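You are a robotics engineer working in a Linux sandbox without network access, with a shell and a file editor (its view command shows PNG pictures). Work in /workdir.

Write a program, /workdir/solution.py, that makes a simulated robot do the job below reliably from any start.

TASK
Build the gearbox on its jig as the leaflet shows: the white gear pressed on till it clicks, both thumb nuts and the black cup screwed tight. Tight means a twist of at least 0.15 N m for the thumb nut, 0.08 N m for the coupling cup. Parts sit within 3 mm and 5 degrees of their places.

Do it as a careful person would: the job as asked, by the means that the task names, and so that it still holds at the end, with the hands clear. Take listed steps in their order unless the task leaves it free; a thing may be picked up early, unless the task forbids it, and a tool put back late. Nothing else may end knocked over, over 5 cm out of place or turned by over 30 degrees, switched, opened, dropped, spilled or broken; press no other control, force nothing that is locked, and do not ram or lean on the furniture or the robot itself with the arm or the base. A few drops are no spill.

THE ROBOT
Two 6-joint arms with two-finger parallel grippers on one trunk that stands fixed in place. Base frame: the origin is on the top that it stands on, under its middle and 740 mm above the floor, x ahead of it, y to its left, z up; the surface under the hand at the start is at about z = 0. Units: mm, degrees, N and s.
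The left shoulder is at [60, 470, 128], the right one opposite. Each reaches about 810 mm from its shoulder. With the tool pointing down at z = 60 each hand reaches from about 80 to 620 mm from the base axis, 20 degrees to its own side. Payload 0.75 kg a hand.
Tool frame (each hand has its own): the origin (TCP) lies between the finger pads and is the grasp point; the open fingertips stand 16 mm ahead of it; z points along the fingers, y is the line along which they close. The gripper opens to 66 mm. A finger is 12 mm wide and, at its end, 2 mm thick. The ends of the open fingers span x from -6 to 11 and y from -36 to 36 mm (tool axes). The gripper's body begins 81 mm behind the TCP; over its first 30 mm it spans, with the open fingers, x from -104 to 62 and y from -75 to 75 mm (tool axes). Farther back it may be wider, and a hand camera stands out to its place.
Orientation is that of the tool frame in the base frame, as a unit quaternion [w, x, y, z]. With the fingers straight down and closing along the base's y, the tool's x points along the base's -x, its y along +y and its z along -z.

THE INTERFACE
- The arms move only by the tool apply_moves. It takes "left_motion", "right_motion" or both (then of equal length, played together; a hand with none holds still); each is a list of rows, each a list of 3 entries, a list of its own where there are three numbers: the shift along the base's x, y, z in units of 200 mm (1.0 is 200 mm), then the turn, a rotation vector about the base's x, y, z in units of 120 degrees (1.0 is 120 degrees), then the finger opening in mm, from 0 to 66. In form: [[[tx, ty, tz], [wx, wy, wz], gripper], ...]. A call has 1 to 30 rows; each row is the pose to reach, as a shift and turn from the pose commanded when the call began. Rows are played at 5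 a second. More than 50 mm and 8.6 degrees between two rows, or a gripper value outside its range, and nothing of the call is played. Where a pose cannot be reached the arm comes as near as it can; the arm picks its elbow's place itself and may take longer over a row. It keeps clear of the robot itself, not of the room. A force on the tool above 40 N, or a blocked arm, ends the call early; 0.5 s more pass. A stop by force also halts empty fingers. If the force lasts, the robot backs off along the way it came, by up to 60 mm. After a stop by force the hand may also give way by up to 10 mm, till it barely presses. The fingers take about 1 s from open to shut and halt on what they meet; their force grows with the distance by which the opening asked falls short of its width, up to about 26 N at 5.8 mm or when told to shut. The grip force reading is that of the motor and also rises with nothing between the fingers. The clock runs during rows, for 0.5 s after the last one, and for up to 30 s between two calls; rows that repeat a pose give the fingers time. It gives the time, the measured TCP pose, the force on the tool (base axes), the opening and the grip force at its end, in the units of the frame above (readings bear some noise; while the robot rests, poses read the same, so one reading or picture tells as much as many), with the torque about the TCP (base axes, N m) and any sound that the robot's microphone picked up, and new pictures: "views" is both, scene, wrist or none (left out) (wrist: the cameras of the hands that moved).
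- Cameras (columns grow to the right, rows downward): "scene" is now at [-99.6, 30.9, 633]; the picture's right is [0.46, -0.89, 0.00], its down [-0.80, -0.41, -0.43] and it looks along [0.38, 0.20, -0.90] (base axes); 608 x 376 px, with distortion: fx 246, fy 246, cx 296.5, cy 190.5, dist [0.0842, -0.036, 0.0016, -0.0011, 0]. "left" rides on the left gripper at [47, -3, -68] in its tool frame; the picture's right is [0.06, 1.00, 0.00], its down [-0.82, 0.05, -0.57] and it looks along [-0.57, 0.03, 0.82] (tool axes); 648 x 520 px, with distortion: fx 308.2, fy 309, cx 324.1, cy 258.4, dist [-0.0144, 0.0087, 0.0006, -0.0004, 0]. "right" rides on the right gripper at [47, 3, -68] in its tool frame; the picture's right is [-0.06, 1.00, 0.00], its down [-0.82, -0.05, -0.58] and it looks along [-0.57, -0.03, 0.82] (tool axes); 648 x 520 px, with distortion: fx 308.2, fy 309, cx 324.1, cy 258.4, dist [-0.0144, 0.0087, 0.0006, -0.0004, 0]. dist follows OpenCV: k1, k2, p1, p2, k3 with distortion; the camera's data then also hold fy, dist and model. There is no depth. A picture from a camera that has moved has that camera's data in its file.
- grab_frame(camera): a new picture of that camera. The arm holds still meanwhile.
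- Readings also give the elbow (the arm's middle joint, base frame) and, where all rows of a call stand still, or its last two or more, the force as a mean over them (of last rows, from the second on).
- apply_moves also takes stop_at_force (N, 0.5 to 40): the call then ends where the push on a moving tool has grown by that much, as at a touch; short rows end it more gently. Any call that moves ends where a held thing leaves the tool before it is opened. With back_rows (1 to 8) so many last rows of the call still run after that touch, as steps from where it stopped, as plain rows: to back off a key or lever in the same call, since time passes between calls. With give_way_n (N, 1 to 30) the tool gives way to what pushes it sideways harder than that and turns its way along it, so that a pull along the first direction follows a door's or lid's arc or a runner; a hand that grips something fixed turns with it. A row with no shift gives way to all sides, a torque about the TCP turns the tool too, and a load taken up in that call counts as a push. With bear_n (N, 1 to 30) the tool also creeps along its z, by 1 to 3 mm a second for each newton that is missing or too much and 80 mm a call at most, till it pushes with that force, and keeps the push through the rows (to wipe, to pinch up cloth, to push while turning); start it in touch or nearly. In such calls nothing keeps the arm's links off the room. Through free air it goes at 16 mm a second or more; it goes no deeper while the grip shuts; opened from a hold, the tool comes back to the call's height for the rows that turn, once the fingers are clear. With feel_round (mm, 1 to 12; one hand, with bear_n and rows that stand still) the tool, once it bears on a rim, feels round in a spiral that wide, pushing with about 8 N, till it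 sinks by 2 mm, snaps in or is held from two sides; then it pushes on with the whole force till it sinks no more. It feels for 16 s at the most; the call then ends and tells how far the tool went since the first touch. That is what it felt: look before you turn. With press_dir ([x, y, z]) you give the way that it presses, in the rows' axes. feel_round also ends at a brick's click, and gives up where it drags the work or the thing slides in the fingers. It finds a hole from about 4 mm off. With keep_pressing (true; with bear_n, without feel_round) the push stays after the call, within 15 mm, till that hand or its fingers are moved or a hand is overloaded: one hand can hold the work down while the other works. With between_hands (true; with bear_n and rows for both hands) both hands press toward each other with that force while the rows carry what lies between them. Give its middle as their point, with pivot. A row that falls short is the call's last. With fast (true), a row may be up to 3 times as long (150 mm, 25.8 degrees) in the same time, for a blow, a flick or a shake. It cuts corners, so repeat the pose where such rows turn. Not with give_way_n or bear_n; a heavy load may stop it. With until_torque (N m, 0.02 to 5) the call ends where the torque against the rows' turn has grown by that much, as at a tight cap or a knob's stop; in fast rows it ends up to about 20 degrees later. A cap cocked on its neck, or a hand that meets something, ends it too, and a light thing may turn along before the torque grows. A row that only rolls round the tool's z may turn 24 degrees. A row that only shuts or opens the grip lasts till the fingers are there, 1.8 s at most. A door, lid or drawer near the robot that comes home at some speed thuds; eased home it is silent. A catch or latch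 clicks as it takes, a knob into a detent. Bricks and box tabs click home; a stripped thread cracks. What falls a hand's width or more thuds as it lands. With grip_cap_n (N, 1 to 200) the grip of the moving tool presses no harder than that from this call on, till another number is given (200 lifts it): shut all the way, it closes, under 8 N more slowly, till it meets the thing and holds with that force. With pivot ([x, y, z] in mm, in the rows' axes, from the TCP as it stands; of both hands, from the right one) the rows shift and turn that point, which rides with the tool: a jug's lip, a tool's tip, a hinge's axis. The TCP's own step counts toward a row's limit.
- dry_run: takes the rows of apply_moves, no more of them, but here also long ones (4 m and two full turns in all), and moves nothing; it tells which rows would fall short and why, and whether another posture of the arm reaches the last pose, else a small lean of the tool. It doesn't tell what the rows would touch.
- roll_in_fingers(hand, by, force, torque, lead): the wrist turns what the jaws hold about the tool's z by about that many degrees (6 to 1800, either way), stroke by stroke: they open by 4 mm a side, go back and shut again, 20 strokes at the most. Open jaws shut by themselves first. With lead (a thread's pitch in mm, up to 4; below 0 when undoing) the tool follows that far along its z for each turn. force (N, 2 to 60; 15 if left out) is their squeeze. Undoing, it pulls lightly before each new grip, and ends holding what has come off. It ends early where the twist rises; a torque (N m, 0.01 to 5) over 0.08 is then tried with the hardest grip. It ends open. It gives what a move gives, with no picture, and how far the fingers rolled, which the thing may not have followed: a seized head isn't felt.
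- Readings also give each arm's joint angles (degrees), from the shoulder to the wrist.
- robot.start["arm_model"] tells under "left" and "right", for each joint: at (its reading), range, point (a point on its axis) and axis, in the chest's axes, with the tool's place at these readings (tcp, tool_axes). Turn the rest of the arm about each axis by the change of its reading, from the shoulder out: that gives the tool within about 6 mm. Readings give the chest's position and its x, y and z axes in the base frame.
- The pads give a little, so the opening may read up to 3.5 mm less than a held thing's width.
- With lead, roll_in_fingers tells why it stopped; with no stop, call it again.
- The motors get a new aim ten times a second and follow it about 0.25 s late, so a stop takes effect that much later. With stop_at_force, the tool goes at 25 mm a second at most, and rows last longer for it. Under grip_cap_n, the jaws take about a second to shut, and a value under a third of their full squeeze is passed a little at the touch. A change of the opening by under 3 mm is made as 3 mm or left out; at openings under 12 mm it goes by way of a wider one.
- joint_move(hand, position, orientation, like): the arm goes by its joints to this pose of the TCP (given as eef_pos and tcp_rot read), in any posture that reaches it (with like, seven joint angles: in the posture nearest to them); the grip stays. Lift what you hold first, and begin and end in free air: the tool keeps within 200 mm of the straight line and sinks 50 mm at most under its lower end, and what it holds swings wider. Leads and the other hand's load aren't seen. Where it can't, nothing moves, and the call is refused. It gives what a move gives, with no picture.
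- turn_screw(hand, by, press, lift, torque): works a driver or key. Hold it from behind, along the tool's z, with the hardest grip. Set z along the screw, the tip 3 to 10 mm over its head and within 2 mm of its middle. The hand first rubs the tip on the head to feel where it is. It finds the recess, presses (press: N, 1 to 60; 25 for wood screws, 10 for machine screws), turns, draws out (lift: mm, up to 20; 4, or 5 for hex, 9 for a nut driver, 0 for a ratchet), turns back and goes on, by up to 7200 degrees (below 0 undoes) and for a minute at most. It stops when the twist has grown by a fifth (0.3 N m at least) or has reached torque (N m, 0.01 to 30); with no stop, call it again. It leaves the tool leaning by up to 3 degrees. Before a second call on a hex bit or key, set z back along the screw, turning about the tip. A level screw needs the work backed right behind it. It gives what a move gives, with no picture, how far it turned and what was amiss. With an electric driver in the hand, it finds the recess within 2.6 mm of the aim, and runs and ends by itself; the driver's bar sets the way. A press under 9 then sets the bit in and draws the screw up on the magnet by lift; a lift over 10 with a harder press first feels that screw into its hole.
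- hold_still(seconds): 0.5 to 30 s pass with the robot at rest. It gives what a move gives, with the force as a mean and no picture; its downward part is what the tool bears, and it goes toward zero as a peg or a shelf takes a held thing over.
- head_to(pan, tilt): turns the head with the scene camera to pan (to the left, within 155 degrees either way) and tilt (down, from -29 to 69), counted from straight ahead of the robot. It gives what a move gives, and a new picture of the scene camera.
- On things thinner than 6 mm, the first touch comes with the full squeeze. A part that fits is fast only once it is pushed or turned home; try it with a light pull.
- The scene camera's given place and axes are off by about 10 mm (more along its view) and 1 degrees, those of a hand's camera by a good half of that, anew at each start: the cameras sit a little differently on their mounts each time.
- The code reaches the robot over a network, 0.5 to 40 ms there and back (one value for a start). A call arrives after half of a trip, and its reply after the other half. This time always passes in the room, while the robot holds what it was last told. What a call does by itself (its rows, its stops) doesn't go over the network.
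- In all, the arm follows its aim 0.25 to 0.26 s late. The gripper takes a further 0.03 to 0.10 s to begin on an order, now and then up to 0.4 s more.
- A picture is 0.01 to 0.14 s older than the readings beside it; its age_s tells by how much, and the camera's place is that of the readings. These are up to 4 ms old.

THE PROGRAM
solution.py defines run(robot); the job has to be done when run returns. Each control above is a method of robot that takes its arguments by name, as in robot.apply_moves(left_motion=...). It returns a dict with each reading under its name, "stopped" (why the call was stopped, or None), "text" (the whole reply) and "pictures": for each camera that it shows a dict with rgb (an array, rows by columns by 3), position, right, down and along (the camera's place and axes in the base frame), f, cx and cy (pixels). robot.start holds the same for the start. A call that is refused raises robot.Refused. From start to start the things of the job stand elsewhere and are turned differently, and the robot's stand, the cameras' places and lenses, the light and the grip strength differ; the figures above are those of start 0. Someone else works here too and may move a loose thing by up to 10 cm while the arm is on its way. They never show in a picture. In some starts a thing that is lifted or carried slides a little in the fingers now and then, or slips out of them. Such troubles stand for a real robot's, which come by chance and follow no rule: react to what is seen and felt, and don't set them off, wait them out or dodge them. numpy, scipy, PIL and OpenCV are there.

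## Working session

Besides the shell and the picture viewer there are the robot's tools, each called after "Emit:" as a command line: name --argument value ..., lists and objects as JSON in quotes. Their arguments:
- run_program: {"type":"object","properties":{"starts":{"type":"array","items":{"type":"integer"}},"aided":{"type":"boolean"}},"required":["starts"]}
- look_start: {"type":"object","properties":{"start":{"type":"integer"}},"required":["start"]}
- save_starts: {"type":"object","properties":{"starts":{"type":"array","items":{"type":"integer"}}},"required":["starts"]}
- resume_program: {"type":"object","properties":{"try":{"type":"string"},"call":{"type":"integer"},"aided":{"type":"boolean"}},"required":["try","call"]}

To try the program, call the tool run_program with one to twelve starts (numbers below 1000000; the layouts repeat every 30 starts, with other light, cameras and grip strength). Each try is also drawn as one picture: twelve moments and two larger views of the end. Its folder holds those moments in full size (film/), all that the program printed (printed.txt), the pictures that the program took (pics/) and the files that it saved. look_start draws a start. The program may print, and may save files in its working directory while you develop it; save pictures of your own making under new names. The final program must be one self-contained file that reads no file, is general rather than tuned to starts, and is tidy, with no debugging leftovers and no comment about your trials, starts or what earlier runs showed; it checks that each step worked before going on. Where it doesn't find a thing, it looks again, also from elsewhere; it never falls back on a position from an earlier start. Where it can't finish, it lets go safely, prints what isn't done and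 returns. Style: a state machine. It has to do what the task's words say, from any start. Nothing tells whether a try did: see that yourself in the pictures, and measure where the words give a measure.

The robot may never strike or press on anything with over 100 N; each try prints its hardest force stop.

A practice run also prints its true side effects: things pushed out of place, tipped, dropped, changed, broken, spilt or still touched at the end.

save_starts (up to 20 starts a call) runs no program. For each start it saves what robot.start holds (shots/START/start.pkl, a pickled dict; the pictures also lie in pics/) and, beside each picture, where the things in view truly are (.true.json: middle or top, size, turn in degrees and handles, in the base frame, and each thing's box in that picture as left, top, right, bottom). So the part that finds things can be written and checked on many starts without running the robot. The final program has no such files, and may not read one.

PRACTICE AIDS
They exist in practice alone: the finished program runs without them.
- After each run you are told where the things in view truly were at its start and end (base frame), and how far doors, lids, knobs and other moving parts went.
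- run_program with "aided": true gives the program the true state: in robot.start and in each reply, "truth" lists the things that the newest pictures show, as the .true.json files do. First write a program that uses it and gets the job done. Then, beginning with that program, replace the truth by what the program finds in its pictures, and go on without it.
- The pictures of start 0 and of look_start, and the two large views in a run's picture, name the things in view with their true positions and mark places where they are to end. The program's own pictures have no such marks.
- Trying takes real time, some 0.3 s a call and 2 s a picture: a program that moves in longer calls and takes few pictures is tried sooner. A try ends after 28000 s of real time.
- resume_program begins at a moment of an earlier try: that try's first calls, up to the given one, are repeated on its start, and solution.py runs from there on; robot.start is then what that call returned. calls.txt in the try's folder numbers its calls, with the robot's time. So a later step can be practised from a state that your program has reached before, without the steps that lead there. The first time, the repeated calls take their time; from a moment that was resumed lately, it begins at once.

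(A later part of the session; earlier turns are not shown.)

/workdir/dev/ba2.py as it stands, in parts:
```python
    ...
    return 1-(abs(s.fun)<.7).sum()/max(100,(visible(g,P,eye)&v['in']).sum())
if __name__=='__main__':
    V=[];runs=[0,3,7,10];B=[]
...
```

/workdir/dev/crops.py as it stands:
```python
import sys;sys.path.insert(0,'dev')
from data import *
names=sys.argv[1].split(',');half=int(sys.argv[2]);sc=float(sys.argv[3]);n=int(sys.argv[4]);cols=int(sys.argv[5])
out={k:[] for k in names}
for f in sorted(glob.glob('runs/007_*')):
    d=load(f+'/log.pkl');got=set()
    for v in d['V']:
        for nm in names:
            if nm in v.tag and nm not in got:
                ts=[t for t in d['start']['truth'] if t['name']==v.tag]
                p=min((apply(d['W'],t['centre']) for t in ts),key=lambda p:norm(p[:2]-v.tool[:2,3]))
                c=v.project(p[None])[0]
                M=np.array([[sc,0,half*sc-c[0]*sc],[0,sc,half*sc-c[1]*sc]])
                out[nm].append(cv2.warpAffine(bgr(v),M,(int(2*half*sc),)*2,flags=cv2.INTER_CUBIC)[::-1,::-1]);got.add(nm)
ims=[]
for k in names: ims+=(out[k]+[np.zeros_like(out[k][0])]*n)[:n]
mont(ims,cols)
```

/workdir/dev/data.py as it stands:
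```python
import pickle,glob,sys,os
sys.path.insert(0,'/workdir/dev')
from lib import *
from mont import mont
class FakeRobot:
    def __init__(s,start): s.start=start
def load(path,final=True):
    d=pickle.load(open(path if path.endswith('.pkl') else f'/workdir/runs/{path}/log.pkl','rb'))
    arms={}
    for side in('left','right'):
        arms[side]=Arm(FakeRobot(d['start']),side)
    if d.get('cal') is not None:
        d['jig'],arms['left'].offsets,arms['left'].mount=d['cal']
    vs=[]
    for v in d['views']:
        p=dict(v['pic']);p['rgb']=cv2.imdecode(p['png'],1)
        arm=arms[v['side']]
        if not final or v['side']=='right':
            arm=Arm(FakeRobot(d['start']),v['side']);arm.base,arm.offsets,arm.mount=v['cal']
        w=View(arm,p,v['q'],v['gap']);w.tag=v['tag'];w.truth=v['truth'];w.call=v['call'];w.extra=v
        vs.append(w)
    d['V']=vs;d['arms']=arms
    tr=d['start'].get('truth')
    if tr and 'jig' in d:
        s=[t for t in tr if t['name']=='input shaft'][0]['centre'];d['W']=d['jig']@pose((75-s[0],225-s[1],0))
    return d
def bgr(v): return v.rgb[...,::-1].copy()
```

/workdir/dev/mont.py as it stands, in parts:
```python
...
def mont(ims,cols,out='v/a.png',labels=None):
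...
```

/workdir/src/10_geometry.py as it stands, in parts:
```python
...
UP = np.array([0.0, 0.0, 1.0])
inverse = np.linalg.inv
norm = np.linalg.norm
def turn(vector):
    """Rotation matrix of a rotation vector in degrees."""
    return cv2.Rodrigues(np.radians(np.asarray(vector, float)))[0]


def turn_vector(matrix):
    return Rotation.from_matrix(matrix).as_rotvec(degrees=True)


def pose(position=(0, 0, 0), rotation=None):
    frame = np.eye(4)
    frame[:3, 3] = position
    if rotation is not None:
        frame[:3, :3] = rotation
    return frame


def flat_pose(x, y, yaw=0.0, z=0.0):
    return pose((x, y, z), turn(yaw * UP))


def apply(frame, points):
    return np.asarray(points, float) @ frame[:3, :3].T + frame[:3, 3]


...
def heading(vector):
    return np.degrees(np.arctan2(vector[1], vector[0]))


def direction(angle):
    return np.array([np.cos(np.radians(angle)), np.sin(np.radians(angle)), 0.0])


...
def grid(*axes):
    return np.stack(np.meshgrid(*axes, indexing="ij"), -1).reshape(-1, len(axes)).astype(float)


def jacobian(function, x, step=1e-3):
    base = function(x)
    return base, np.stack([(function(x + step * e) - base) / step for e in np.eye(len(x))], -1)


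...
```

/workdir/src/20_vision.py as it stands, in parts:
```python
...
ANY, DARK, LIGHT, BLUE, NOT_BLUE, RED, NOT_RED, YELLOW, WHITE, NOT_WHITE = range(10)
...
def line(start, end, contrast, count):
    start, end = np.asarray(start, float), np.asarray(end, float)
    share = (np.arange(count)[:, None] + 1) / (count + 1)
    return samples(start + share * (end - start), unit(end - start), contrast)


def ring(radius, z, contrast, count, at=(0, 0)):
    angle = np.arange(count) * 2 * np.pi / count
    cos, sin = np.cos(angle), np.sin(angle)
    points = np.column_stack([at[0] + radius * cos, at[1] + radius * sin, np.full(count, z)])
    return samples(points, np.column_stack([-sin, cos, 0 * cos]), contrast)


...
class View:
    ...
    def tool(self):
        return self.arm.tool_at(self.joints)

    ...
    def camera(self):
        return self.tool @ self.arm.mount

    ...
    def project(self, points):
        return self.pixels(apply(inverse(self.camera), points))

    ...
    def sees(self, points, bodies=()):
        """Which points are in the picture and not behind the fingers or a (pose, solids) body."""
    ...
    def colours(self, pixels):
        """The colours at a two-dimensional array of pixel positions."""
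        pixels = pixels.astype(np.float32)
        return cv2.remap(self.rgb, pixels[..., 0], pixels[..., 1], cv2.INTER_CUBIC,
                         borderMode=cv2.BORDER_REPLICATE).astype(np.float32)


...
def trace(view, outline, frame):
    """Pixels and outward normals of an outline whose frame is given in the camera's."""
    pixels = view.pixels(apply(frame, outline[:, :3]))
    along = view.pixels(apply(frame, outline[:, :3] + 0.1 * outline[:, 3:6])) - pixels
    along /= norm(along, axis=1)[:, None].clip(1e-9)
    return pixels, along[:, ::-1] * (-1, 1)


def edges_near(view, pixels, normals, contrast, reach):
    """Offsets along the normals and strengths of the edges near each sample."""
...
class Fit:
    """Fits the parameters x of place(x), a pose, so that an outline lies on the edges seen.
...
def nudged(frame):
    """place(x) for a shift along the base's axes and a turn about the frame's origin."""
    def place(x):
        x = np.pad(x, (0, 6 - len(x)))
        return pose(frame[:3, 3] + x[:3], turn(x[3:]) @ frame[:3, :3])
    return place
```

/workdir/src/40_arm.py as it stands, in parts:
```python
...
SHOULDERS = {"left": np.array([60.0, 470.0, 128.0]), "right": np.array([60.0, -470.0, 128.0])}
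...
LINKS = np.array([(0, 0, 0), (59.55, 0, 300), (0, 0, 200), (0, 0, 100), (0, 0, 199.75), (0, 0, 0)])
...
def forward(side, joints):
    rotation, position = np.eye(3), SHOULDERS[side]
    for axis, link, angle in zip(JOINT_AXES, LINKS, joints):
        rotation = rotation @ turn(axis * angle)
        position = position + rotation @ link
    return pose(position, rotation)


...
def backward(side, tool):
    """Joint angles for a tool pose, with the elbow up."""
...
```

View /workdir/v/a.png

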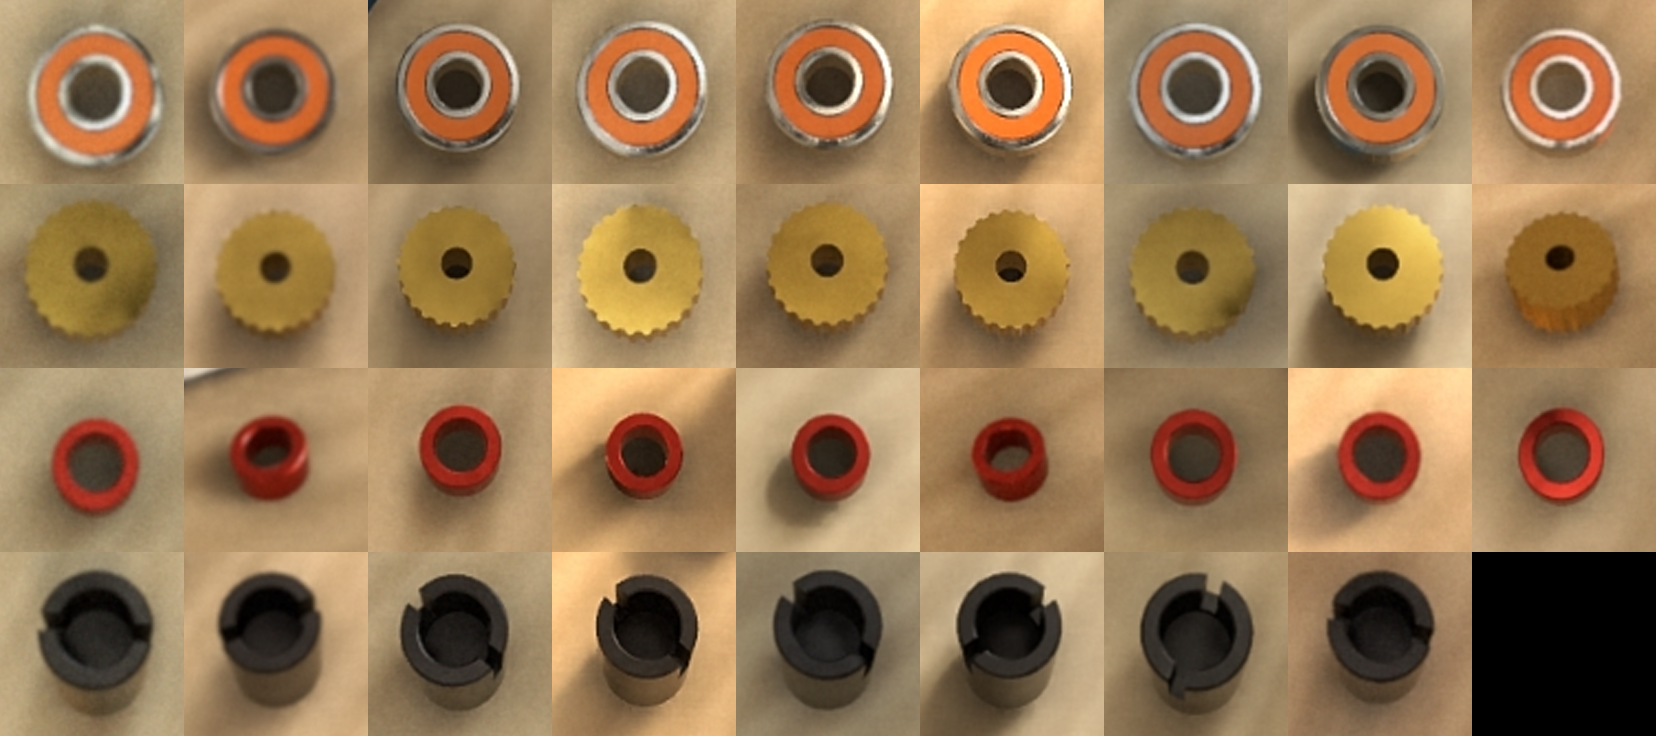

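```bash
cd /workdir && python dev/crops.py "drive,input,output" 80 1.7 6 6 && cp v/a.png v/b.png && python dev/crops.py "bridge" 200 1.3 3 3
```

```text
(no output)
```

View /workdir/v/b.png

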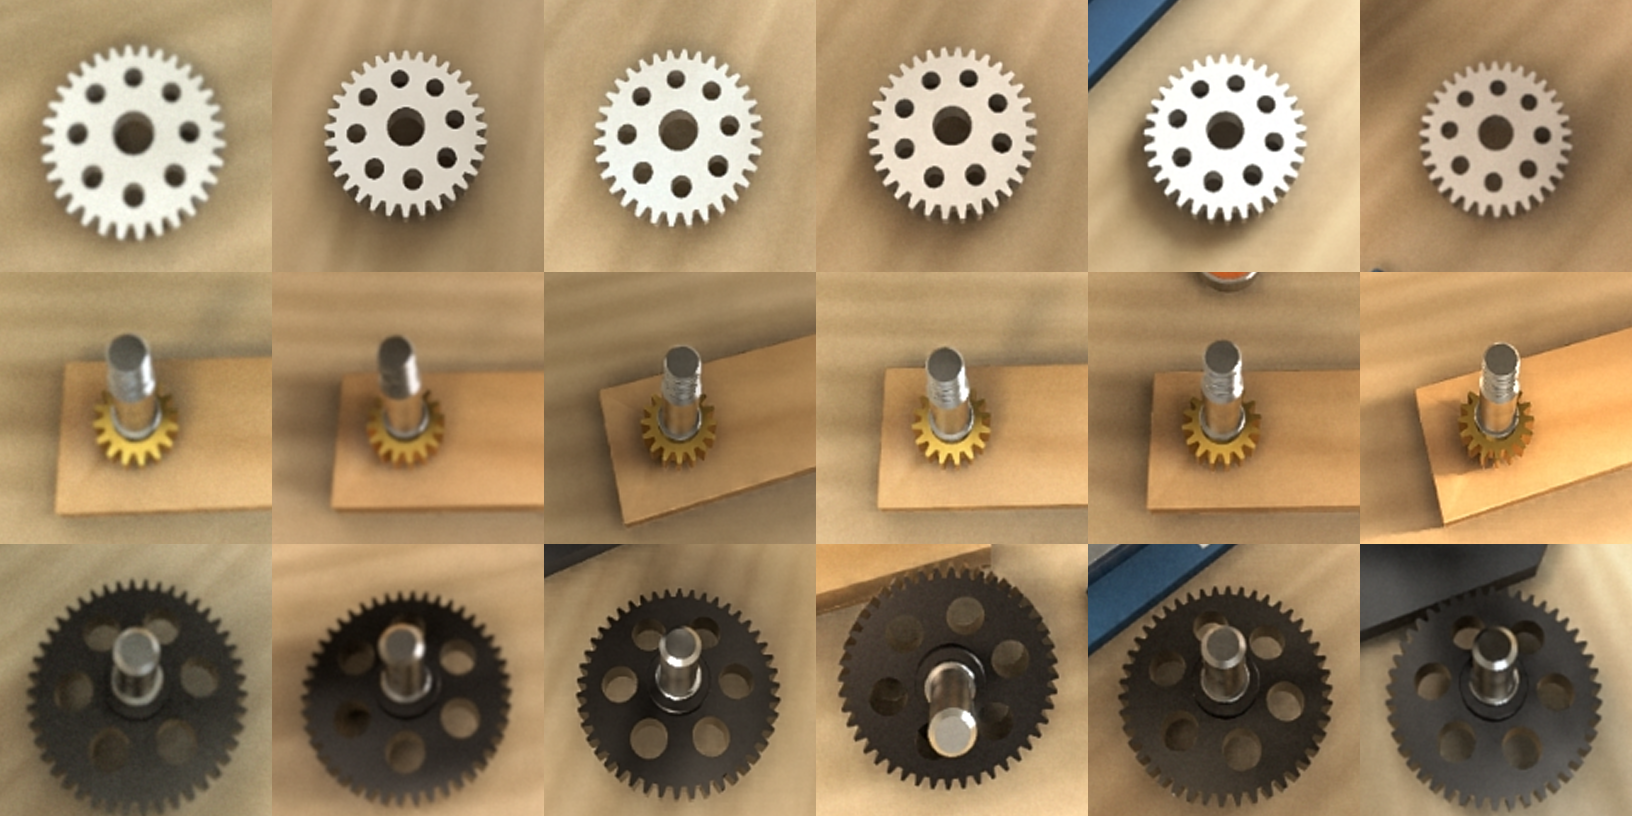

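View /workdir/v/a.png

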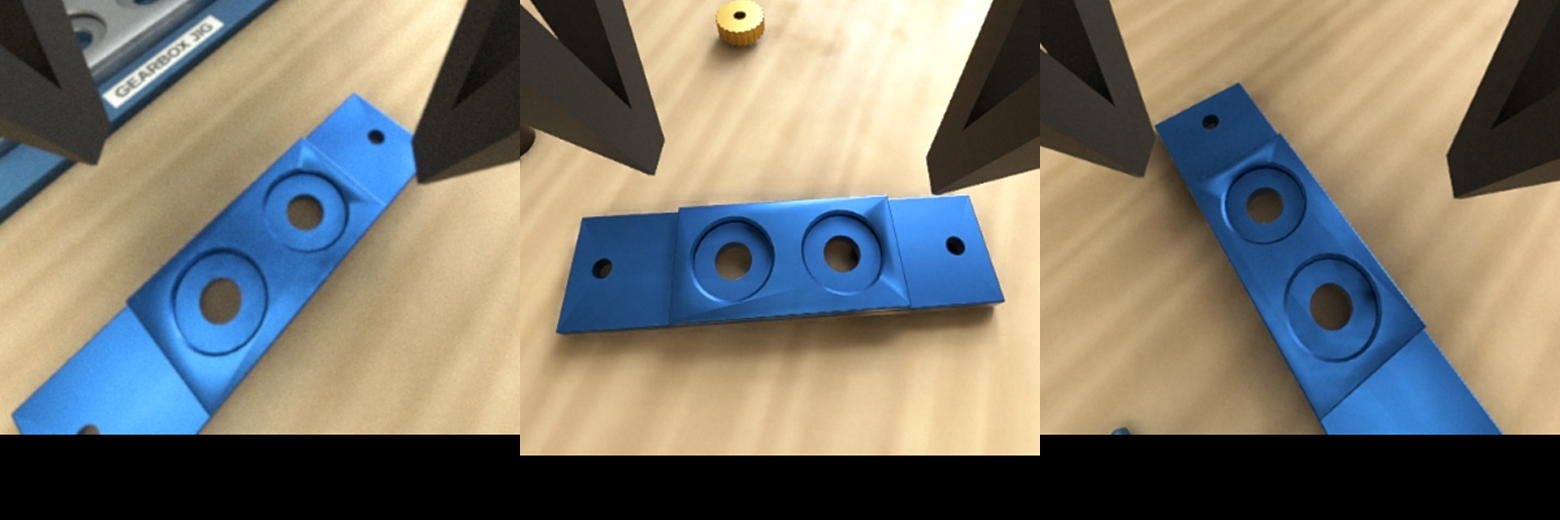

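```bash
cd /workdir && cat > dev/dims.py <<'EOF'
import sys;sys.path.insert(0,'dev')
from data import *
D=[load(f+'/log.pkl') for f in sorted(glob.glob('runs/007_*'))]
def close(nm):
    for d in D:
        for v in d['V']:
            if nm in v.tag:
                ts=[t for t in d['start']['truth'] if t['name']==v.tag]
                t=min(ts,key=lambda t:norm(apply(d['W'],t['centre'])[:2]-v.tool[:2,3]))
                yield d,v,t,apply(d['W'],t['centre'])
def radius(v,P,r,z,c,reach=3,at=(0,0),n=48):
    o=ring(r,z,c,n,at);px,nr=trace(v,o,inverse(v.camera)@P)
    o2=ring(r+1,z,c,n,at);px2,_=trace(v,o2,inverse(v.camera)@P);sc=((px2-px)*nr).sum(1)
    off,st=edges_near(v,px,nr,o[:,6],reach);b=st.argmax(1);k=np.arange(n)
    return r+np.median(off[k,b]/sc),np.median(st[k,b])
if __name__=='__main__':
  M={'sealed':[(10.8,8,RED),(6.8,8,NOT_RED),(5,8,DARK),(13,7.5,ANY)],'nut':[(3,13,DARK),(11.2,13,YELLOW)],'spacer':[(8,8,RED),(5.3,8,NOT_RED)],
   'cup':[(9.5,28,DARK),(6.5,28,DARK)],'drive':[(4.3,9,DARK),(18.5,9,LIGHT)]}
  for nm,rs in M.items():
    out=[]
    for d,v,t,p in close(nm):
        s=np.arange(-3,3.1,.5)
        f=Fit(v,lambda eye:np.vstack([ring(r,z,c,32) for r,z,c in rs[:2]]),nudged(flat_pose(*p[:2])),[3,3],trials=grid(s,s))
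        out.append([*f.x,f.support]+[x for r,z,c in rs for x in radius(v,f.pose,r,z,c)])
    out=np.array(out);print(nm,len(out),t['size'],'\n',np.median(out,0),'\n',out.std(0))
EOF
python dev/dims.py
```

```text
sealed 46 [26.0, 26.0, 8.0] 
 [-0.26 -0.01  0.93 11.02 42.1   6.79 44.47  5.19 66.86 12.59 38.29] 
 [ 0.59  0.52  0.11  0.12  7.36  0.07 10.44  0.2  27.78  0.2  16.44]
nut 18 [23.0, 23.0, 13.0] 
 [ 0.2  -0.39  0.64  3.16 67.2  11.68 18.6 ] 
 [ 0.49  0.5   0.08  0.08 20.97  0.13  3.58]
spacer 9 [16.0, 16.0, 8.0] 
 [ 0.11 -0.02  0.92  7.98 40.95  5.05 33.6 ] 
 [0.58 0.78 0.09 0.09 6.71 0.09 7.55]
cup 8 [19.0, 19.0, 28.0] 
 [-0.2  -0.03  0.54  9.88 57.17  6.62 23.94] 
 [ 0.62  0.42  0.05  0.1  15.45  0.1   5.73]
drive 8 [41.0, 41.0, 9.0] 
 [ -0.19   0.03   0.41   4.88 128.91  18.78  27.58] 
 [ 0.48  0.5   0.06  0.14 24.96  0.24  8.91]
```

```bash
cd /workdir && cat > dev/side.py <<'EOF'
import sys;sys.path.insert(0,'dev')
from dims import *
def side(v,p,w=30,h=(-10,95),s=6):
    e=v.camera[:3,3]-p;u=direction(heading(e)+90)
    X,Z=np.meshgrid(np.arange(-w,w,1/s),np.arange(h[1],h[0],-1/s))
    P=np.array([p[0],p[1],0])+X[...,None]*u+Z[...,None]*UP
    im=v.colours(v.project(P))[...,::-1].clip(0,255).astype(np.uint8).copy()
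    for z in range(0,h[1],5):
        y=int((h[1]-z)*s);cv2.line(im,(0,y),(14 if z%10==0 else 7,y),(0,0,255),1)
        cv2.line(im,(w*s-2,y),(w*s+2,y),(0,0,255),1)
        if z%10==0: cv2.putText(im,str(z),(16,y+4),0,.4,(255,0,0),1)
    return im
if __name__=='__main__':
  ims=[]
  for nm in('input shaft','geared output shaft'):
    c=[]
    for d in D:
        t=[t for t in d['start']['truth'] if t['name']==nm]
        if not t or t[0].get('tilt',0)>5: continue
        p=apply(d['W'],t[0]['centre'])
        for v in d['V']:
            e=v.camera[:3,3]-p
            if v.sees(p+grid((-20,20),(-20,20),(-25,30))).all():
                px=v.project(np.array([p,p+UP]));c.append((norm(px[1]-px[0]),v,p))
    c.sort(key=lambda a:-a[0])
    ims+=[side(v,p) for _,v,p in c[:4]]
  mont(ims,4)
EOF
python dev/side.py
```

```text
(no output)
```

View /workdir/v/a.png

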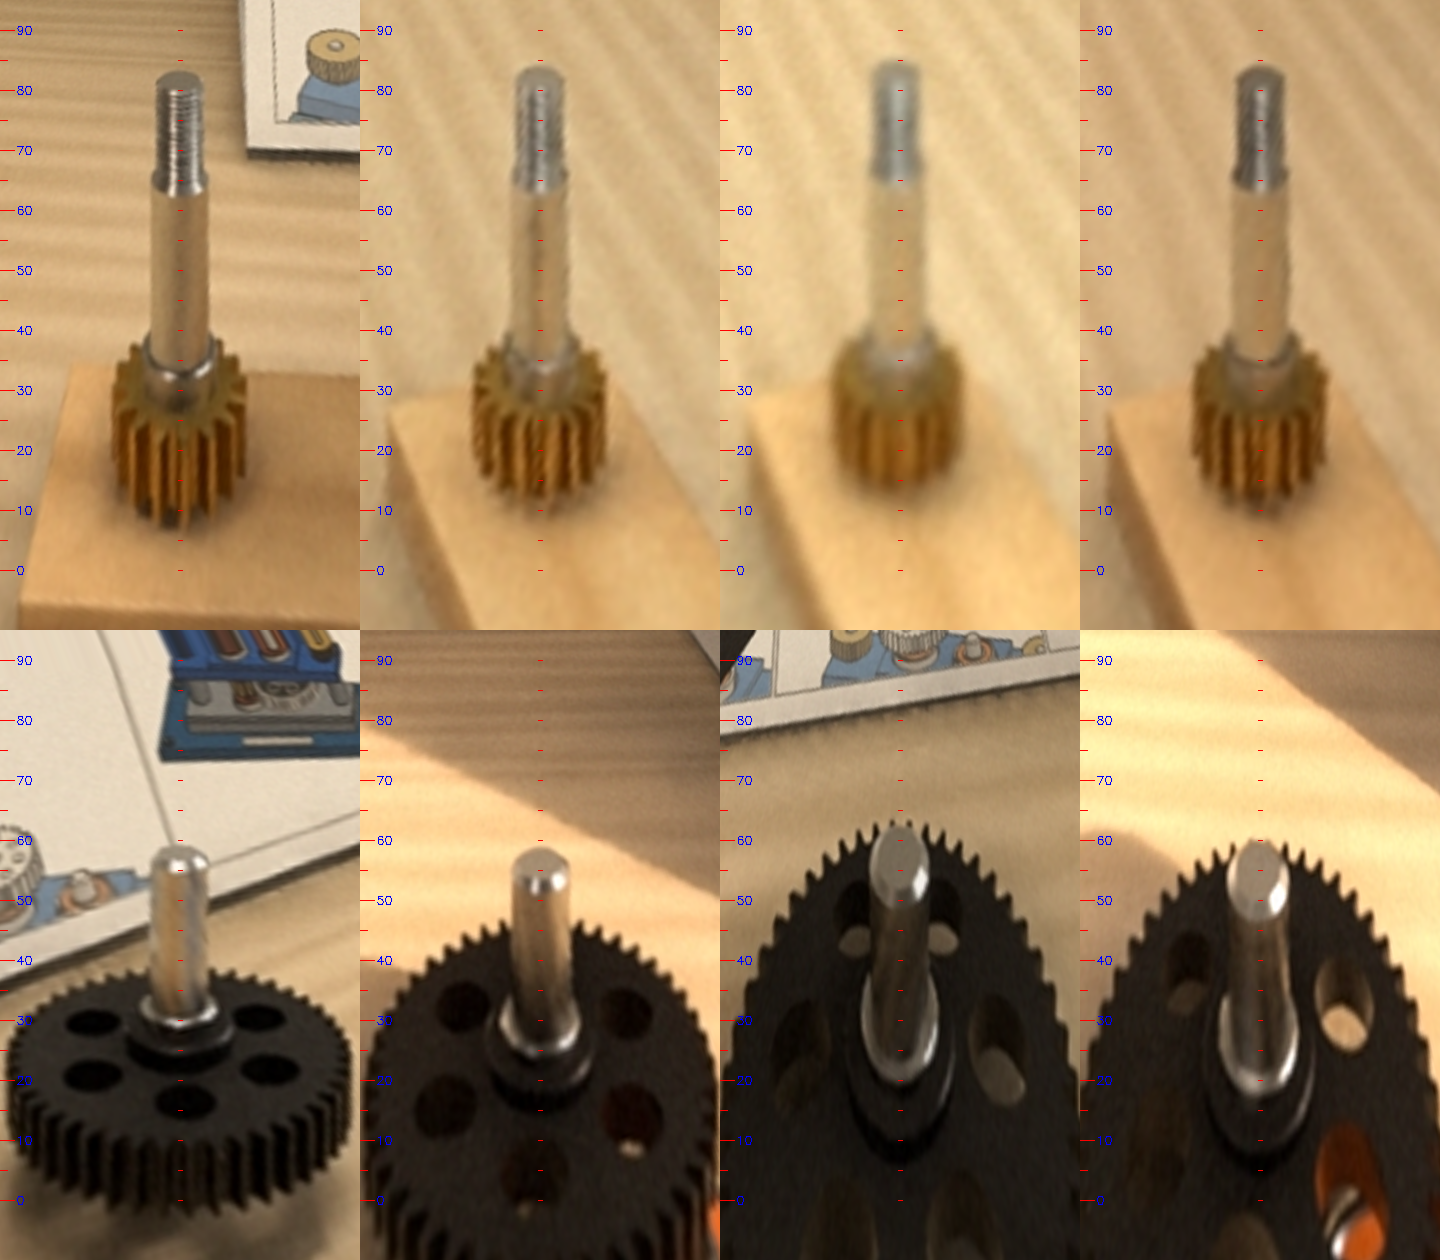

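```bash
cd /workdir && ls runs/006_start0; head -c 5000 runs/006_start0/printed.txt; head -5 runs/006_start0/calls.txt | cut -c1-300
```

```text
calls.txt
film
film.png
log.pkl
pics
printed.txt
solution.py
84.313472032547
1 1.9 s apply_moves
2 3.5 s hold_still
3 5.0 s hold_still
4 6.5 s hold_still
5 7.2 s apply_moves
```

```bash
cd /workdir && tail -32 runs/006_start0/solution.py; cat dev/kin2.py | head -20
```

```text
def fk(side,q,full=False):
    R=np.eye(3);p=SH[side].copy();pts=[];axs=[]
    for a,l,x in zip(AX,LINKS,q):
        pts.append(p);axs.append(R@a);R=R@rv(a*x);p=p+R@l
    return (pose(R,p),np.array(pts),np.array(axs)) if full else pose(R,p)
def ik(side,T):
    w=T[:3,3]-199.75*T[:3,2]-SH[side];q1=np.arctan2(w[1],w[0]);r=np.hypot(w[0],w[1]);d=np.linalg.norm(w)
    a=np.hypot(59.55,300);b=300;o=np.arctan2(59.55,300)
    q2=np.arctan2(r,w[2])-np.arccos(np.clip((a*a+d*d-b*b)/(2*a*d),-1,1))-o
    q3=np.pi-np.arccos(np.clip((a*a+b*b-d*d)/(2*a*b),-1,1))+o
    q=np.degrees([q1,q2,q3]);M=(Rz(q[0])@Ry(q[1]+q[2])).T@T[:3,:3]
    return np.r_[q,Rot.from_matrix(M).as_euler('ZYZ',degrees=True)]
def grav(side,q):
    T,P,A=fk(side,q,True);ms=[(.8,(P[1]+P[2])/2,1),(.3,(P[2]+P[3])/2,2),(.5,P[4],3),(.7,P[5],5)]
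    return np.array([sum(A[j]@np.cross(c-P[j],[0,0,-9.81e-3*m]) for m,c,k in ms if k>=j) for j in range(6)])
def run(robot):
    L=Arm(robot,'left'); log=[];L.R=DOWN;L.p=L.p+[1,-.7,3.5]
    def rec(r,tag=''):
        d={k:v for k,v in r.items() if k not in('text','pictures','truth')}
        d['cmd']=(L.p.copy(),L.R.copy(),L.g);d['tag']=tag;log.append(d)
    rec(robot.start,'start')
    t0=time.time()
    rec(L.go([335,220,120],DOWN,hold=1),'go')
    for k in range(3): rec(robot.hold_still(seconds=1),'hold')
    q=ik('left',pose(L.R,L.p))
    for d in [.15]*12+[-.15]*20+[.05]*30:
        q=q+d*np.array([1,1,-1,1,1,1]);T=fk('left',q);rec(L.go(T[:3,3],T[:3,:3]),'step')
    for k in range(3): rec(robot.hold_still(seconds=3),'hold')
    for d in [-3,-.5,-.5,3,.5,.5,1,2,-2,-1]:
        q=q+d*np.array([1,1,-1,1,1,1]);T=fk('left',q);rec(L.go(T[:3,3],T[:3,:3]),'step');rec(robot.hold_still(seconds=1),'hold')
    print(time.time()-t0)
    pickle.dump(log,open('log.pkl','wb'))
import sys;sys.path.insert(0,'dev')
from geo import *
from scipy.optimize import least_squares
DOWN=np.diag([-1.,1,-1])
def torque(side,q,F,M):
    T,P,A=fk(side,q,True);return np.array([A[j]@(np.cross(T[:3,3]-P[j],F)/1000+M) for j in range(6)])
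D=[]
for ri,st in enumerate([0,3,7,10]):
    log=pickle.load(open(f'runs/005_start{st}/log.pkl','rb'));R0=log[0]['cmd'][1]
    for d in log[:24]:
        q=ik('left',pose(q2R(d['left_tcp_rot']),d['left_eef_pos']))
        D.append((ri,q,d['cmd'][0],d['cmd'][1]@R0.T@DOWN,-torque('left',q,np.array(d['left_wrist_force']),np.array(d['left_moment'])),grav('left',q)))
def E(x): return np.array([ik('left',pose(R@rv(x[6*ri+3:6*ri+6]),p+x[6*ri:6*ri+3]))-q for ri,q,p,R,t,g in D])
Tq=np.array([d[4] for d in D]);Gq=np.array([d[5] for d in D])
def res(x): return (E(x)-Tq*x[24:30]-Gq*x[30:36]).ravel()
s=least_squares(res,np.zeros(36),loss='soft_l1',f_scale=.1);np.set_printoptions(precision=3);print(s.x.reshape(-1,6));print(s.fun.reshape(-1,6).std(0))
np.set_printoptions(precision=2)
for e,t,g,d,d0 in list(zip(E(s.x),Tq,Gq,D,[D[0]]+D))[:40]: print(e-g*s.x[30:36],t,np.sign(d[1]-d0[1]).astype(int))
```

```bash
cd /workdir && python -c "
import sys;sys.path.insert(0,'dev')
from data import *
log=pickle.load(open('runs/006_start0/log.pkl','rb'))
def q(d):
    w,x,y,z=d['left_tcp_rot'];return backward('left',pose(d['left_eef_pos'],Rotation.from_quat([x,y,z,w]).as_matrix()))
q0=q(log[4]);c0=backward('left',pose(*log[4]['cmd'][:2]))
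print(log[4])
for d in log[4:]:
    c=backward('left',pose(*d['cmd'][:2]))
    print(d['tag'][0],round((c-c0)[0],2),(q(d)-q0)*[1,1,-1,1,1,1])
"
```

```text
{'stopped': None, 'time': 6.5, 'left_eef_pos': [332.0, 220.7, 117.8], 'left_tcp_rot': [-0.003, 0.001, 1.0, 0.004], 'left_wrist_force': [0.2, 0.5, 4.3], 'left_mean force': [-0.15, 0.23, 3.53], 'left_moment': [0.12, 0.15, -0.01], 'left_finger_gap': 66.0, 'left_finger_force': 0.0, 'left_joint angles': [42.5, 5.7, 0.0, 104.4, -0.1, 70.5, 42.4], 'left_elbow': [125.9, 410.0, 420.8], 'right_eef_pos': [395.6, -470.5, 203.1], 'right_tcp_rot': [-0.007, -0.002, 1.0, -0.001], 'right_wrist_force': [3.3, -0.4, 1.8], 'right_mean force': [3.52, -0.46, 1.71], 'right_moment': [0.02, 0.23, -0.01], 'right_finger_gap': 66.0, 'right_finger_force': 0.0, 'right_joint angles': [0.0, -3.8, 0.0, 99.3, -0.1, 85.3, -0.2], 'right_elbow': [99.9, -470.1, 430.9], 'chest position': [-0.0, 0.1, 128.1], 'chest axes': [[1.0, 0.0, 0.0], [0.0, 1.0, 0.0], [0.0, 0.0, 1.0]], 'head pan, tilt': [27.1, 64.5], 'cmd': (array([335., 220., 120.]), array([[-1.,  0.,  0.],
       [ 0.,  1.,  0.],
       [ 0.,  0., -1.]]), 66), 'tag': 'hold'}
h 0.0 [ 0.  0. -0.  0.  0.  0.]
s 0.15 [ 0.08  0.02  0.01  0.   -0.01 -0.04]
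s 0.3 [ 0.39  0.03  0.    0.   -0.03  0.28]
s 0.45 [ 0.41  0.25 -0.08  0.37  0.14  0.28]
s 0.6 [ 0.53  0.37 -0.07  0.55  0.02  0.23]
s 0.75 [ 0.76  0.36 -0.12  0.55 -0.02  0.45]
s 0.9 [0.88 0.55 0.09 0.66 0.23 0.88]
s 1.05 [0.96 0.84 0.4  0.95 0.8  0.98]
s 1.2 [1.13 0.94 0.49 1.05 0.86 1.01]
s 1.35 [1.34 0.98 0.44 1.05 0.77 1.21]
s 1.5 [1.52 1.26 0.78 1.18 1.23 1.7 ]
s 1.65 [1.73 1.46 0.94 1.29 1.42 1.87]
s 1.8 [1.93 1.51 1.1  1.39 1.6  1.93]
s 1.65 [1.93 1.51 1.1  1.39 1.6  1.93]
s 1.5 [1.83 1.51 1.11 1.46 1.52 1.81]
s 1.35 [1.58 1.52 1.16 1.45 1.57 1.56]
s 1.2 [1.53 1.54 1.06 1.43 1.12 1.51]
s 1.05 [1.27 1.49 0.9  1.41 0.87 1.25]
s 0.9 [1.09 1.51 0.9  1.4  0.84 1.08]
s 0.75 [1.12 1.48 0.66 0.88 0.67 0.94]
s 0.6 [0.91 1.46 0.65 0.88 0.68 0.72]
s 0.45 [0.76 1.51 0.68 0.53 0.68 0.58]
s 0.3 [0.81 1.2  0.13 0.42 0.04 0.55]
s 0.15 [0.45 1.03 0.02 0.41 0.11 0.42]
s 0.0 [ 0.31  0.98 -0.03  0.32  0.04  0.32]
s -0.15 [ 0.22  0.83 -0.21 -0.21 -0.14  0.18]
s -0.3 [-0.06  0.83 -0.16 -0.22 -0.09  0.02]
s -0.45 [-0.11  0.44 -0.57 -0.24 -0.59 -0.03]
s -0.6 [-0.26  0.41 -0.69 -0.33 -0.6  -0.04]
s -0.75 [-0.35  0.2  -0.97 -0.85 -0.81 -0.17]
s -0.9 [-0.47  0.12 -1.05 -0.78 -0.9  -0.54]
s -1.05 [-0.62 -0.09 -1.22 -0.96 -1.18 -0.51]
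s -1.2 [-0.89 -0.32 -1.34 -0.97 -1.24 -0.78]
s -1.15 [-0.89 -0.35 -1.38 -0.97 -1.25 -0.78]
s -1.1 [-0.89 -0.35 -1.38 -0.97 -1.25 -0.78]
s -1.05 [-0.9  -0.37 -1.38 -0.97 -1.23 -0.79]
s -1.0 [-0.89 -0.38 -1.4  -0.97 -1.24 -0.78]
s -0.95 [-0.89 -0.38 -1.4  -0.97 -1.24 -0.78]
s -0.9 [-0.85 -0.38 -1.38 -0.89 -1.3  -0.88]
s -0.85 [-0.77 -0.39 -1.41 -0.97 -1.24 -0.77]
s -0.8 [-0.67 -0.4  -1.41 -0.97 -1.22 -0.78]
s -0.75 [-0.66 -0.4  -1.38 -0.97 -1.2  -0.77]
s -0.7 [-0.56 -0.37 -1.37 -0.97 -1.21 -0.68]
s -0.65 [-0.53 -0.37 -1.34 -0.97 -1.19 -0.64]
s -0.6 [-0.38 -0.36 -1.3  -0.97 -1.14 -0.5 ]
s -0.55 [-0.32 -0.47 -1.41 -0.97 -1.32 -0.43]
s -0.5 [-0.16 -0.45 -1.41 -0.97 -1.33 -0.27]
s -0.45 [-0.15 -0.45 -1.38 -0.97 -1.31 -0.26]
s -0.4 [-0.16 -0.4  -1.12 -0.26 -0.79 -0.3 ]
s -0.35 [-0.18 -0.4  -1.09 -0.26 -0.77 -0.31]
s -0.3 [-0.18 -0.37 -0.99 -0.26 -0.7  -0.2 ]
s -0.25 [-0.17 -0.35 -0.98 -0.26 -0.69 -0.19]
s -0.2 [-0.16 -0.39 -1.02 -0.18 -0.79 -0.09]
s -0.15 [-0.11 -0.39 -1.02 -0.18 -0.79 -0.05]
s -0.1 [-0.07 -0.29 -0.89 -0.08 -0.52  0.07]
s -0.05 [-0.01 -0.28 -0.88 -0.08 -0.52  0.02]
s -0.0 [ 0.12 -0.39 -1.02 -0.09 -0.71  0.04]
s 0.05 [ 0.12 -0.4  -1.01 -0.09 -0.69  0.04]
s 0.1 [ 0.15 -0.32 -0.95  0.   -0.63  0.15]
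s 0.15 [ 0.21 -0.3  -0.94  0.   -0.64  0.09]
s 0.2 [ 0.28 -0.14 -0.8   0.19 -0.34  0.21]
s 0.25 [ 0.33 -0.12 -0.78  0.19 -0.34  0.26]
s 0.3 [ 0.34 -0.11 -0.76  0.19 -0.33  0.27]
h 0.3 [ 0.36  0.01 -0.66  0.19 -0.36  0.18]
h 0.3 [ 0.39  0.06 -0.62  0.19 -0.36  0.21]
h 0.3 [ 0.36  0.04 -0.64  0.27 -0.45  0.15]
s -2.7 [-2.65 -1.61 -2.55 -2.29 -2.56 -2.39]
h -2.7 [-2.65 -1.67 -2.66 -2.38 -2.69 -2.47]
s -3.2 [-2.92 -2.07 -3.07 -2.98 -2.96 -2.96]
h -3.2 [-2.92 -2.1  -3.11 -2.98 -2.97 -2.96]
s -3.7 [-3.38 -2.67 -3.6  -3.49 -3.73 -3.1 ]
h -3.7 [-3.5  -2.71 -3.66 -3.49 -3.75 -3.22]
s -0.7 [-0.58 -0.82 -1.27 -0.98 -0.98 -0.46]
h -0.7 [-0.59 -0.84 -1.28 -0.89 -1.06 -0.5 ]
s -0.2 [-0.38 -0.31 -0.88 -0.   -0.57 -0.49]
h -0.2 [-0.34 -0.27 -0.8  -0.   -0.53 -0.45]
s 0.3 [ 0.32 -0.11 -0.69  0.19 -0.43  0.6 ]
h 0.3 [ 0.3   0.09 -0.46  0.37 -0.24  0.51]
s 1.3 [1.64 1.04 0.32 0.81 0.68 1.48]
h 1.3 [1.65 1.08 0.38 0.81 0.71 1.49]
s 3.3 [3.47 3.   2.33 3.06 2.52 3.52]
h 3.3 [3.49 3.21 2.66 3.09 2.97 3.54]
s 1.3 [1.5  2.43 1.24 1.4  1.14 1.71]
h 1.3 [1.46 2.29 0.99 1.38 0.88 1.45]
s 0.3 [0.56 1.46 0.24 0.52 0.3  0.6 ]
h 0.3 [0.55 1.3  0.11 0.52 0.16 0.6 ]
```

```bash
cd /workdir && cat > /tmp/t.py <<'EOF'
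import sys;sys.path.insert(0,'dev')
from data import *
log=pickle.load(open('runs/006_start0/log.pkl','rb'))
def q(d,side='left',show=False):
    w,x,y,z=d[side+'_tcp_rot'];T=pose(d[side+'_eef_pos'],Rotation.from_quat([x,y,z,w]).as_matrix());q=backward(side,T)
    def res(q):
        F=forward(side,q);el=SHOULDERS[side]+turn(q[0]*UP)@turn((0,q[1],0))@LINKS[1]
        return np.r_[F[:3,3]-T[:3,3],turn_vector(F[:3,:3]@T[:3,:3].T),el-d[side+'_elbow'],q-np.delete(d[side+'_joint angles'],2)*[-1,1,1,-1,1,-1]]
    r,J=jacobian(res,q);q=q-np.linalg.lstsq(J,r,rcond=None)[0]
    return (q,res(q)) if show else q
R=np.array([q(d,show=True)[1] for d in log]);print(R.mean(0),R.std(0))
l7=pickle.load(open('runs/007_start2/log.pkl','rb'))
R=np.array([q(d['reply'],show=True)[1] for d in l7['log']]);print(R.mean(0),R.std(0))
print({k:v for k,v in l7['views'][3]['pic'].items() if k!='png'})
print([ (d['reply']['right_joint angles'],d['q']) for d in l7['log'][:1]])
q0=q(log[4]);c0=backward('left',pose(*log[4]['cmd'][:2]))
for d in log[4:70]:
    c=backward('left',pose(*d['cmd'][:2]))
    print(d['tag'][0],round((c-c0)[0],2),(q(d)-q0)*[1,1,-1,1,1,1])
EOF
python /tmp/t.py
```

```text
[ 0.01 -0.   -0.   -0.01  0.04 -0.02 -0.02  0.   -0.03  0.02 -0.   -0.01  0.01 -0.   -0.02] [0.04 0.04 0.04 0.07 0.08 0.04 0.16 0.19 0.22 0.06 0.06 0.05 0.07 0.07 0.04]
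[ 0.    0.   -0.    0.    0.   -0.02 -0.02  0.03 -0.07  0.01  0.   -0.01 -0.02 -0.   -0.02] [0.04 0.04 0.03 0.07 0.07 0.04 0.15 0.21 0.25 0.05 0.05 0.06 0.06 0.07 0.04]
{'position': array([318.5,  78. , 324.4]), 'right': array([ 1.  ,  0.06, -0.01]), 'down': array([ 0.04, -0.68,  0.73]), 'along': array([ 0.04, -0.73, -0.68]), 'f': 308.2, 'cx': 324.1, 'cy': 258.4, 'fy': 309.0, 'dist': array([-0.01,  0.01,  0.  , -0.  ,  0.  ]), 'model': 'radial', 'age_s': 0.028}
[([0.6, -16.0, 0.0, 100.2, -0.1, 95.8, 0.6], array([  0.65, -16.09, 100.28,  -0.12,  95.7 ,   0.64]))]
h 0.0 [ 0.  0. -0.  0.  0.  0.]
s 0.15 [ 0.05  0.   -0.02  0.03 -0.06 -0.04]
s 0.3 [ 0.29  0.   -0.03  0.17 -0.08  0.16]
s 0.45 [ 0.31  0.29 -0.04  0.53  0.18  0.17]
s 0.6 [0.52 0.44 0.02 0.56 0.14 0.21]
s 0.75 [ 0.7   0.44 -0.02  0.65  0.12  0.43]
s 0.9 [ 0.77  0.46 -0.02  0.84  0.08  0.81]
s 1.05 [0.88 0.88 0.45 1.08 0.87 0.88]
s 1.2 [1.03 0.9  0.45 1.21 0.81 0.87]
s 1.35 [1.32 1.02 0.49 1.07 0.85 1.14]
s 1.5 [1.42 1.28 0.8  1.35 1.25 1.62]
s 1.65 [1.67 1.45 0.93 1.39 1.4  1.74]
s 1.8 [1.83 1.46 1.05 1.55 1.53 1.84]
s 1.65 [1.84 1.46 1.05 1.54 1.53 1.84]
s 1.5 [1.78 1.46 1.05 1.55 1.44 1.76]
s 1.35 [1.43 1.57 1.2  1.7  1.63 1.47]
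s 1.2 [1.39 1.57 1.09 1.66 1.17 1.4 ]
s 1.05 [1.19 1.56 0.99 1.53 0.97 1.22]
s 0.9 [1.06 1.57 0.96 1.46 0.92 1.06]
s 0.75 [1.07 1.56 0.75 0.97 0.77 0.88]
s 0.6 [0.87 1.42 0.6  0.95 0.61 0.68]
s 0.45 [0.77 1.43 0.58 0.51 0.55 0.6 ]
s 0.3 [0.65 1.23 0.17 0.68 0.09 0.45]
s 0.15 [ 0.41  0.99 -0.02  0.48  0.06  0.38]
s 0.0 [ 0.28  0.99 -0.01  0.38  0.06  0.23]
s -0.15 [ 0.15  0.88 -0.17 -0.09 -0.09  0.13]
s -0.3 [-0.07  0.87 -0.12 -0.2  -0.04 -0.  ]
s -0.45 [-0.19  0.45 -0.55 -0.12 -0.57 -0.07]
s -0.6 [-0.35  0.43 -0.67 -0.19 -0.59 -0.18]
s -0.75 [-0.36  0.16 -1.02 -0.85 -0.87 -0.19]
s -0.9 [-0.43  0.16 -1.01 -0.85 -0.85 -0.49]
s -1.05 [-0.68 -0.04 -1.17 -0.86 -1.11 -0.6 ]
s -1.2 [-0.87 -0.28 -1.3  -1.01 -1.17 -0.77]
s -1.15 [-0.87 -0.29 -1.31 -1.01 -1.15 -0.77]
s -1.1 [-0.87 -0.29 -1.31 -1.01 -1.15 -0.77]
s -1.05 [-0.87 -0.29 -1.29 -1.02 -1.12 -0.77]
s -1.0 [-0.97 -0.39 -1.41 -0.85 -1.24 -0.85]
s -0.95 [-0.97 -0.39 -1.41 -0.85 -1.24 -0.85]
s -0.9 [-0.91 -0.39 -1.39 -0.8  -1.31 -0.88]
s -0.85 [-0.79 -0.26 -1.25 -0.94 -1.03 -0.8 ]
s -0.8 [-0.71 -0.26 -1.24 -0.91 -1.   -0.82]
s -0.75 [-0.7  -0.26 -1.22 -0.9  -0.99 -0.82]
s -0.7 [-0.62 -0.26 -1.24 -0.87 -1.04 -0.74]
s -0.65 [-0.6  -0.26 -1.22 -0.85 -1.03 -0.73]
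s -0.6 [-0.38 -0.37 -1.31 -0.98 -1.16 -0.49]
s -0.55 [-0.32 -0.38 -1.3  -0.96 -1.17 -0.47]
s -0.5 [-0.21 -0.38 -1.32 -0.9  -1.19 -0.32]
s -0.45 [-0.2  -0.38 -1.3  -0.89 -1.19 -0.32]
s -0.4 [-0.2  -0.38 -1.09 -0.2  -0.75 -0.33]
s -0.35 [-0.21 -0.37 -1.06 -0.21 -0.73 -0.33]
s -0.3 [-0.22 -0.37 -1.   -0.19 -0.72 -0.28]
s -0.25 [-0.21 -0.37 -1.   -0.2  -0.73 -0.23]
s -0.2 [-0.17 -0.37 -1.   -0.17 -0.76 -0.06]
s -0.15 [-0.13 -0.37 -1.   -0.15 -0.76 -0.04]
s -0.1 [-0.13 -0.36 -0.97  0.01 -0.63 -0.01]
s -0.05 [-0.07 -0.36 -0.97  0.03 -0.63 -0.04]
s -0.0 [ 0.08 -0.27 -0.88 -0.02 -0.52 -0.01]
s 0.05 [ 0.08 -0.28 -0.86 -0.02 -0.5  -0.01]
s 0.1 [ 0.12 -0.26 -0.87  0.04 -0.52  0.1 ]
s 0.15 [ 0.17 -0.25 -0.88  0.05 -0.55  0.07]
s 0.2 [ 0.21  0.   -0.63  0.3  -0.13  0.15]
s 0.25 [ 0.24  0.   -0.63  0.33 -0.14  0.16]
s 0.3 [ 0.25  0.01 -0.62  0.34 -0.15  0.17]
h 0.3 [ 0.26  0.03 -0.63  0.35 -0.32  0.11]
h 0.3 [ 0.28  0.04 -0.64  0.37 -0.4   0.12]
h 0.3 [ 0.31  0.07 -0.6   0.35 -0.4   0.14]
```

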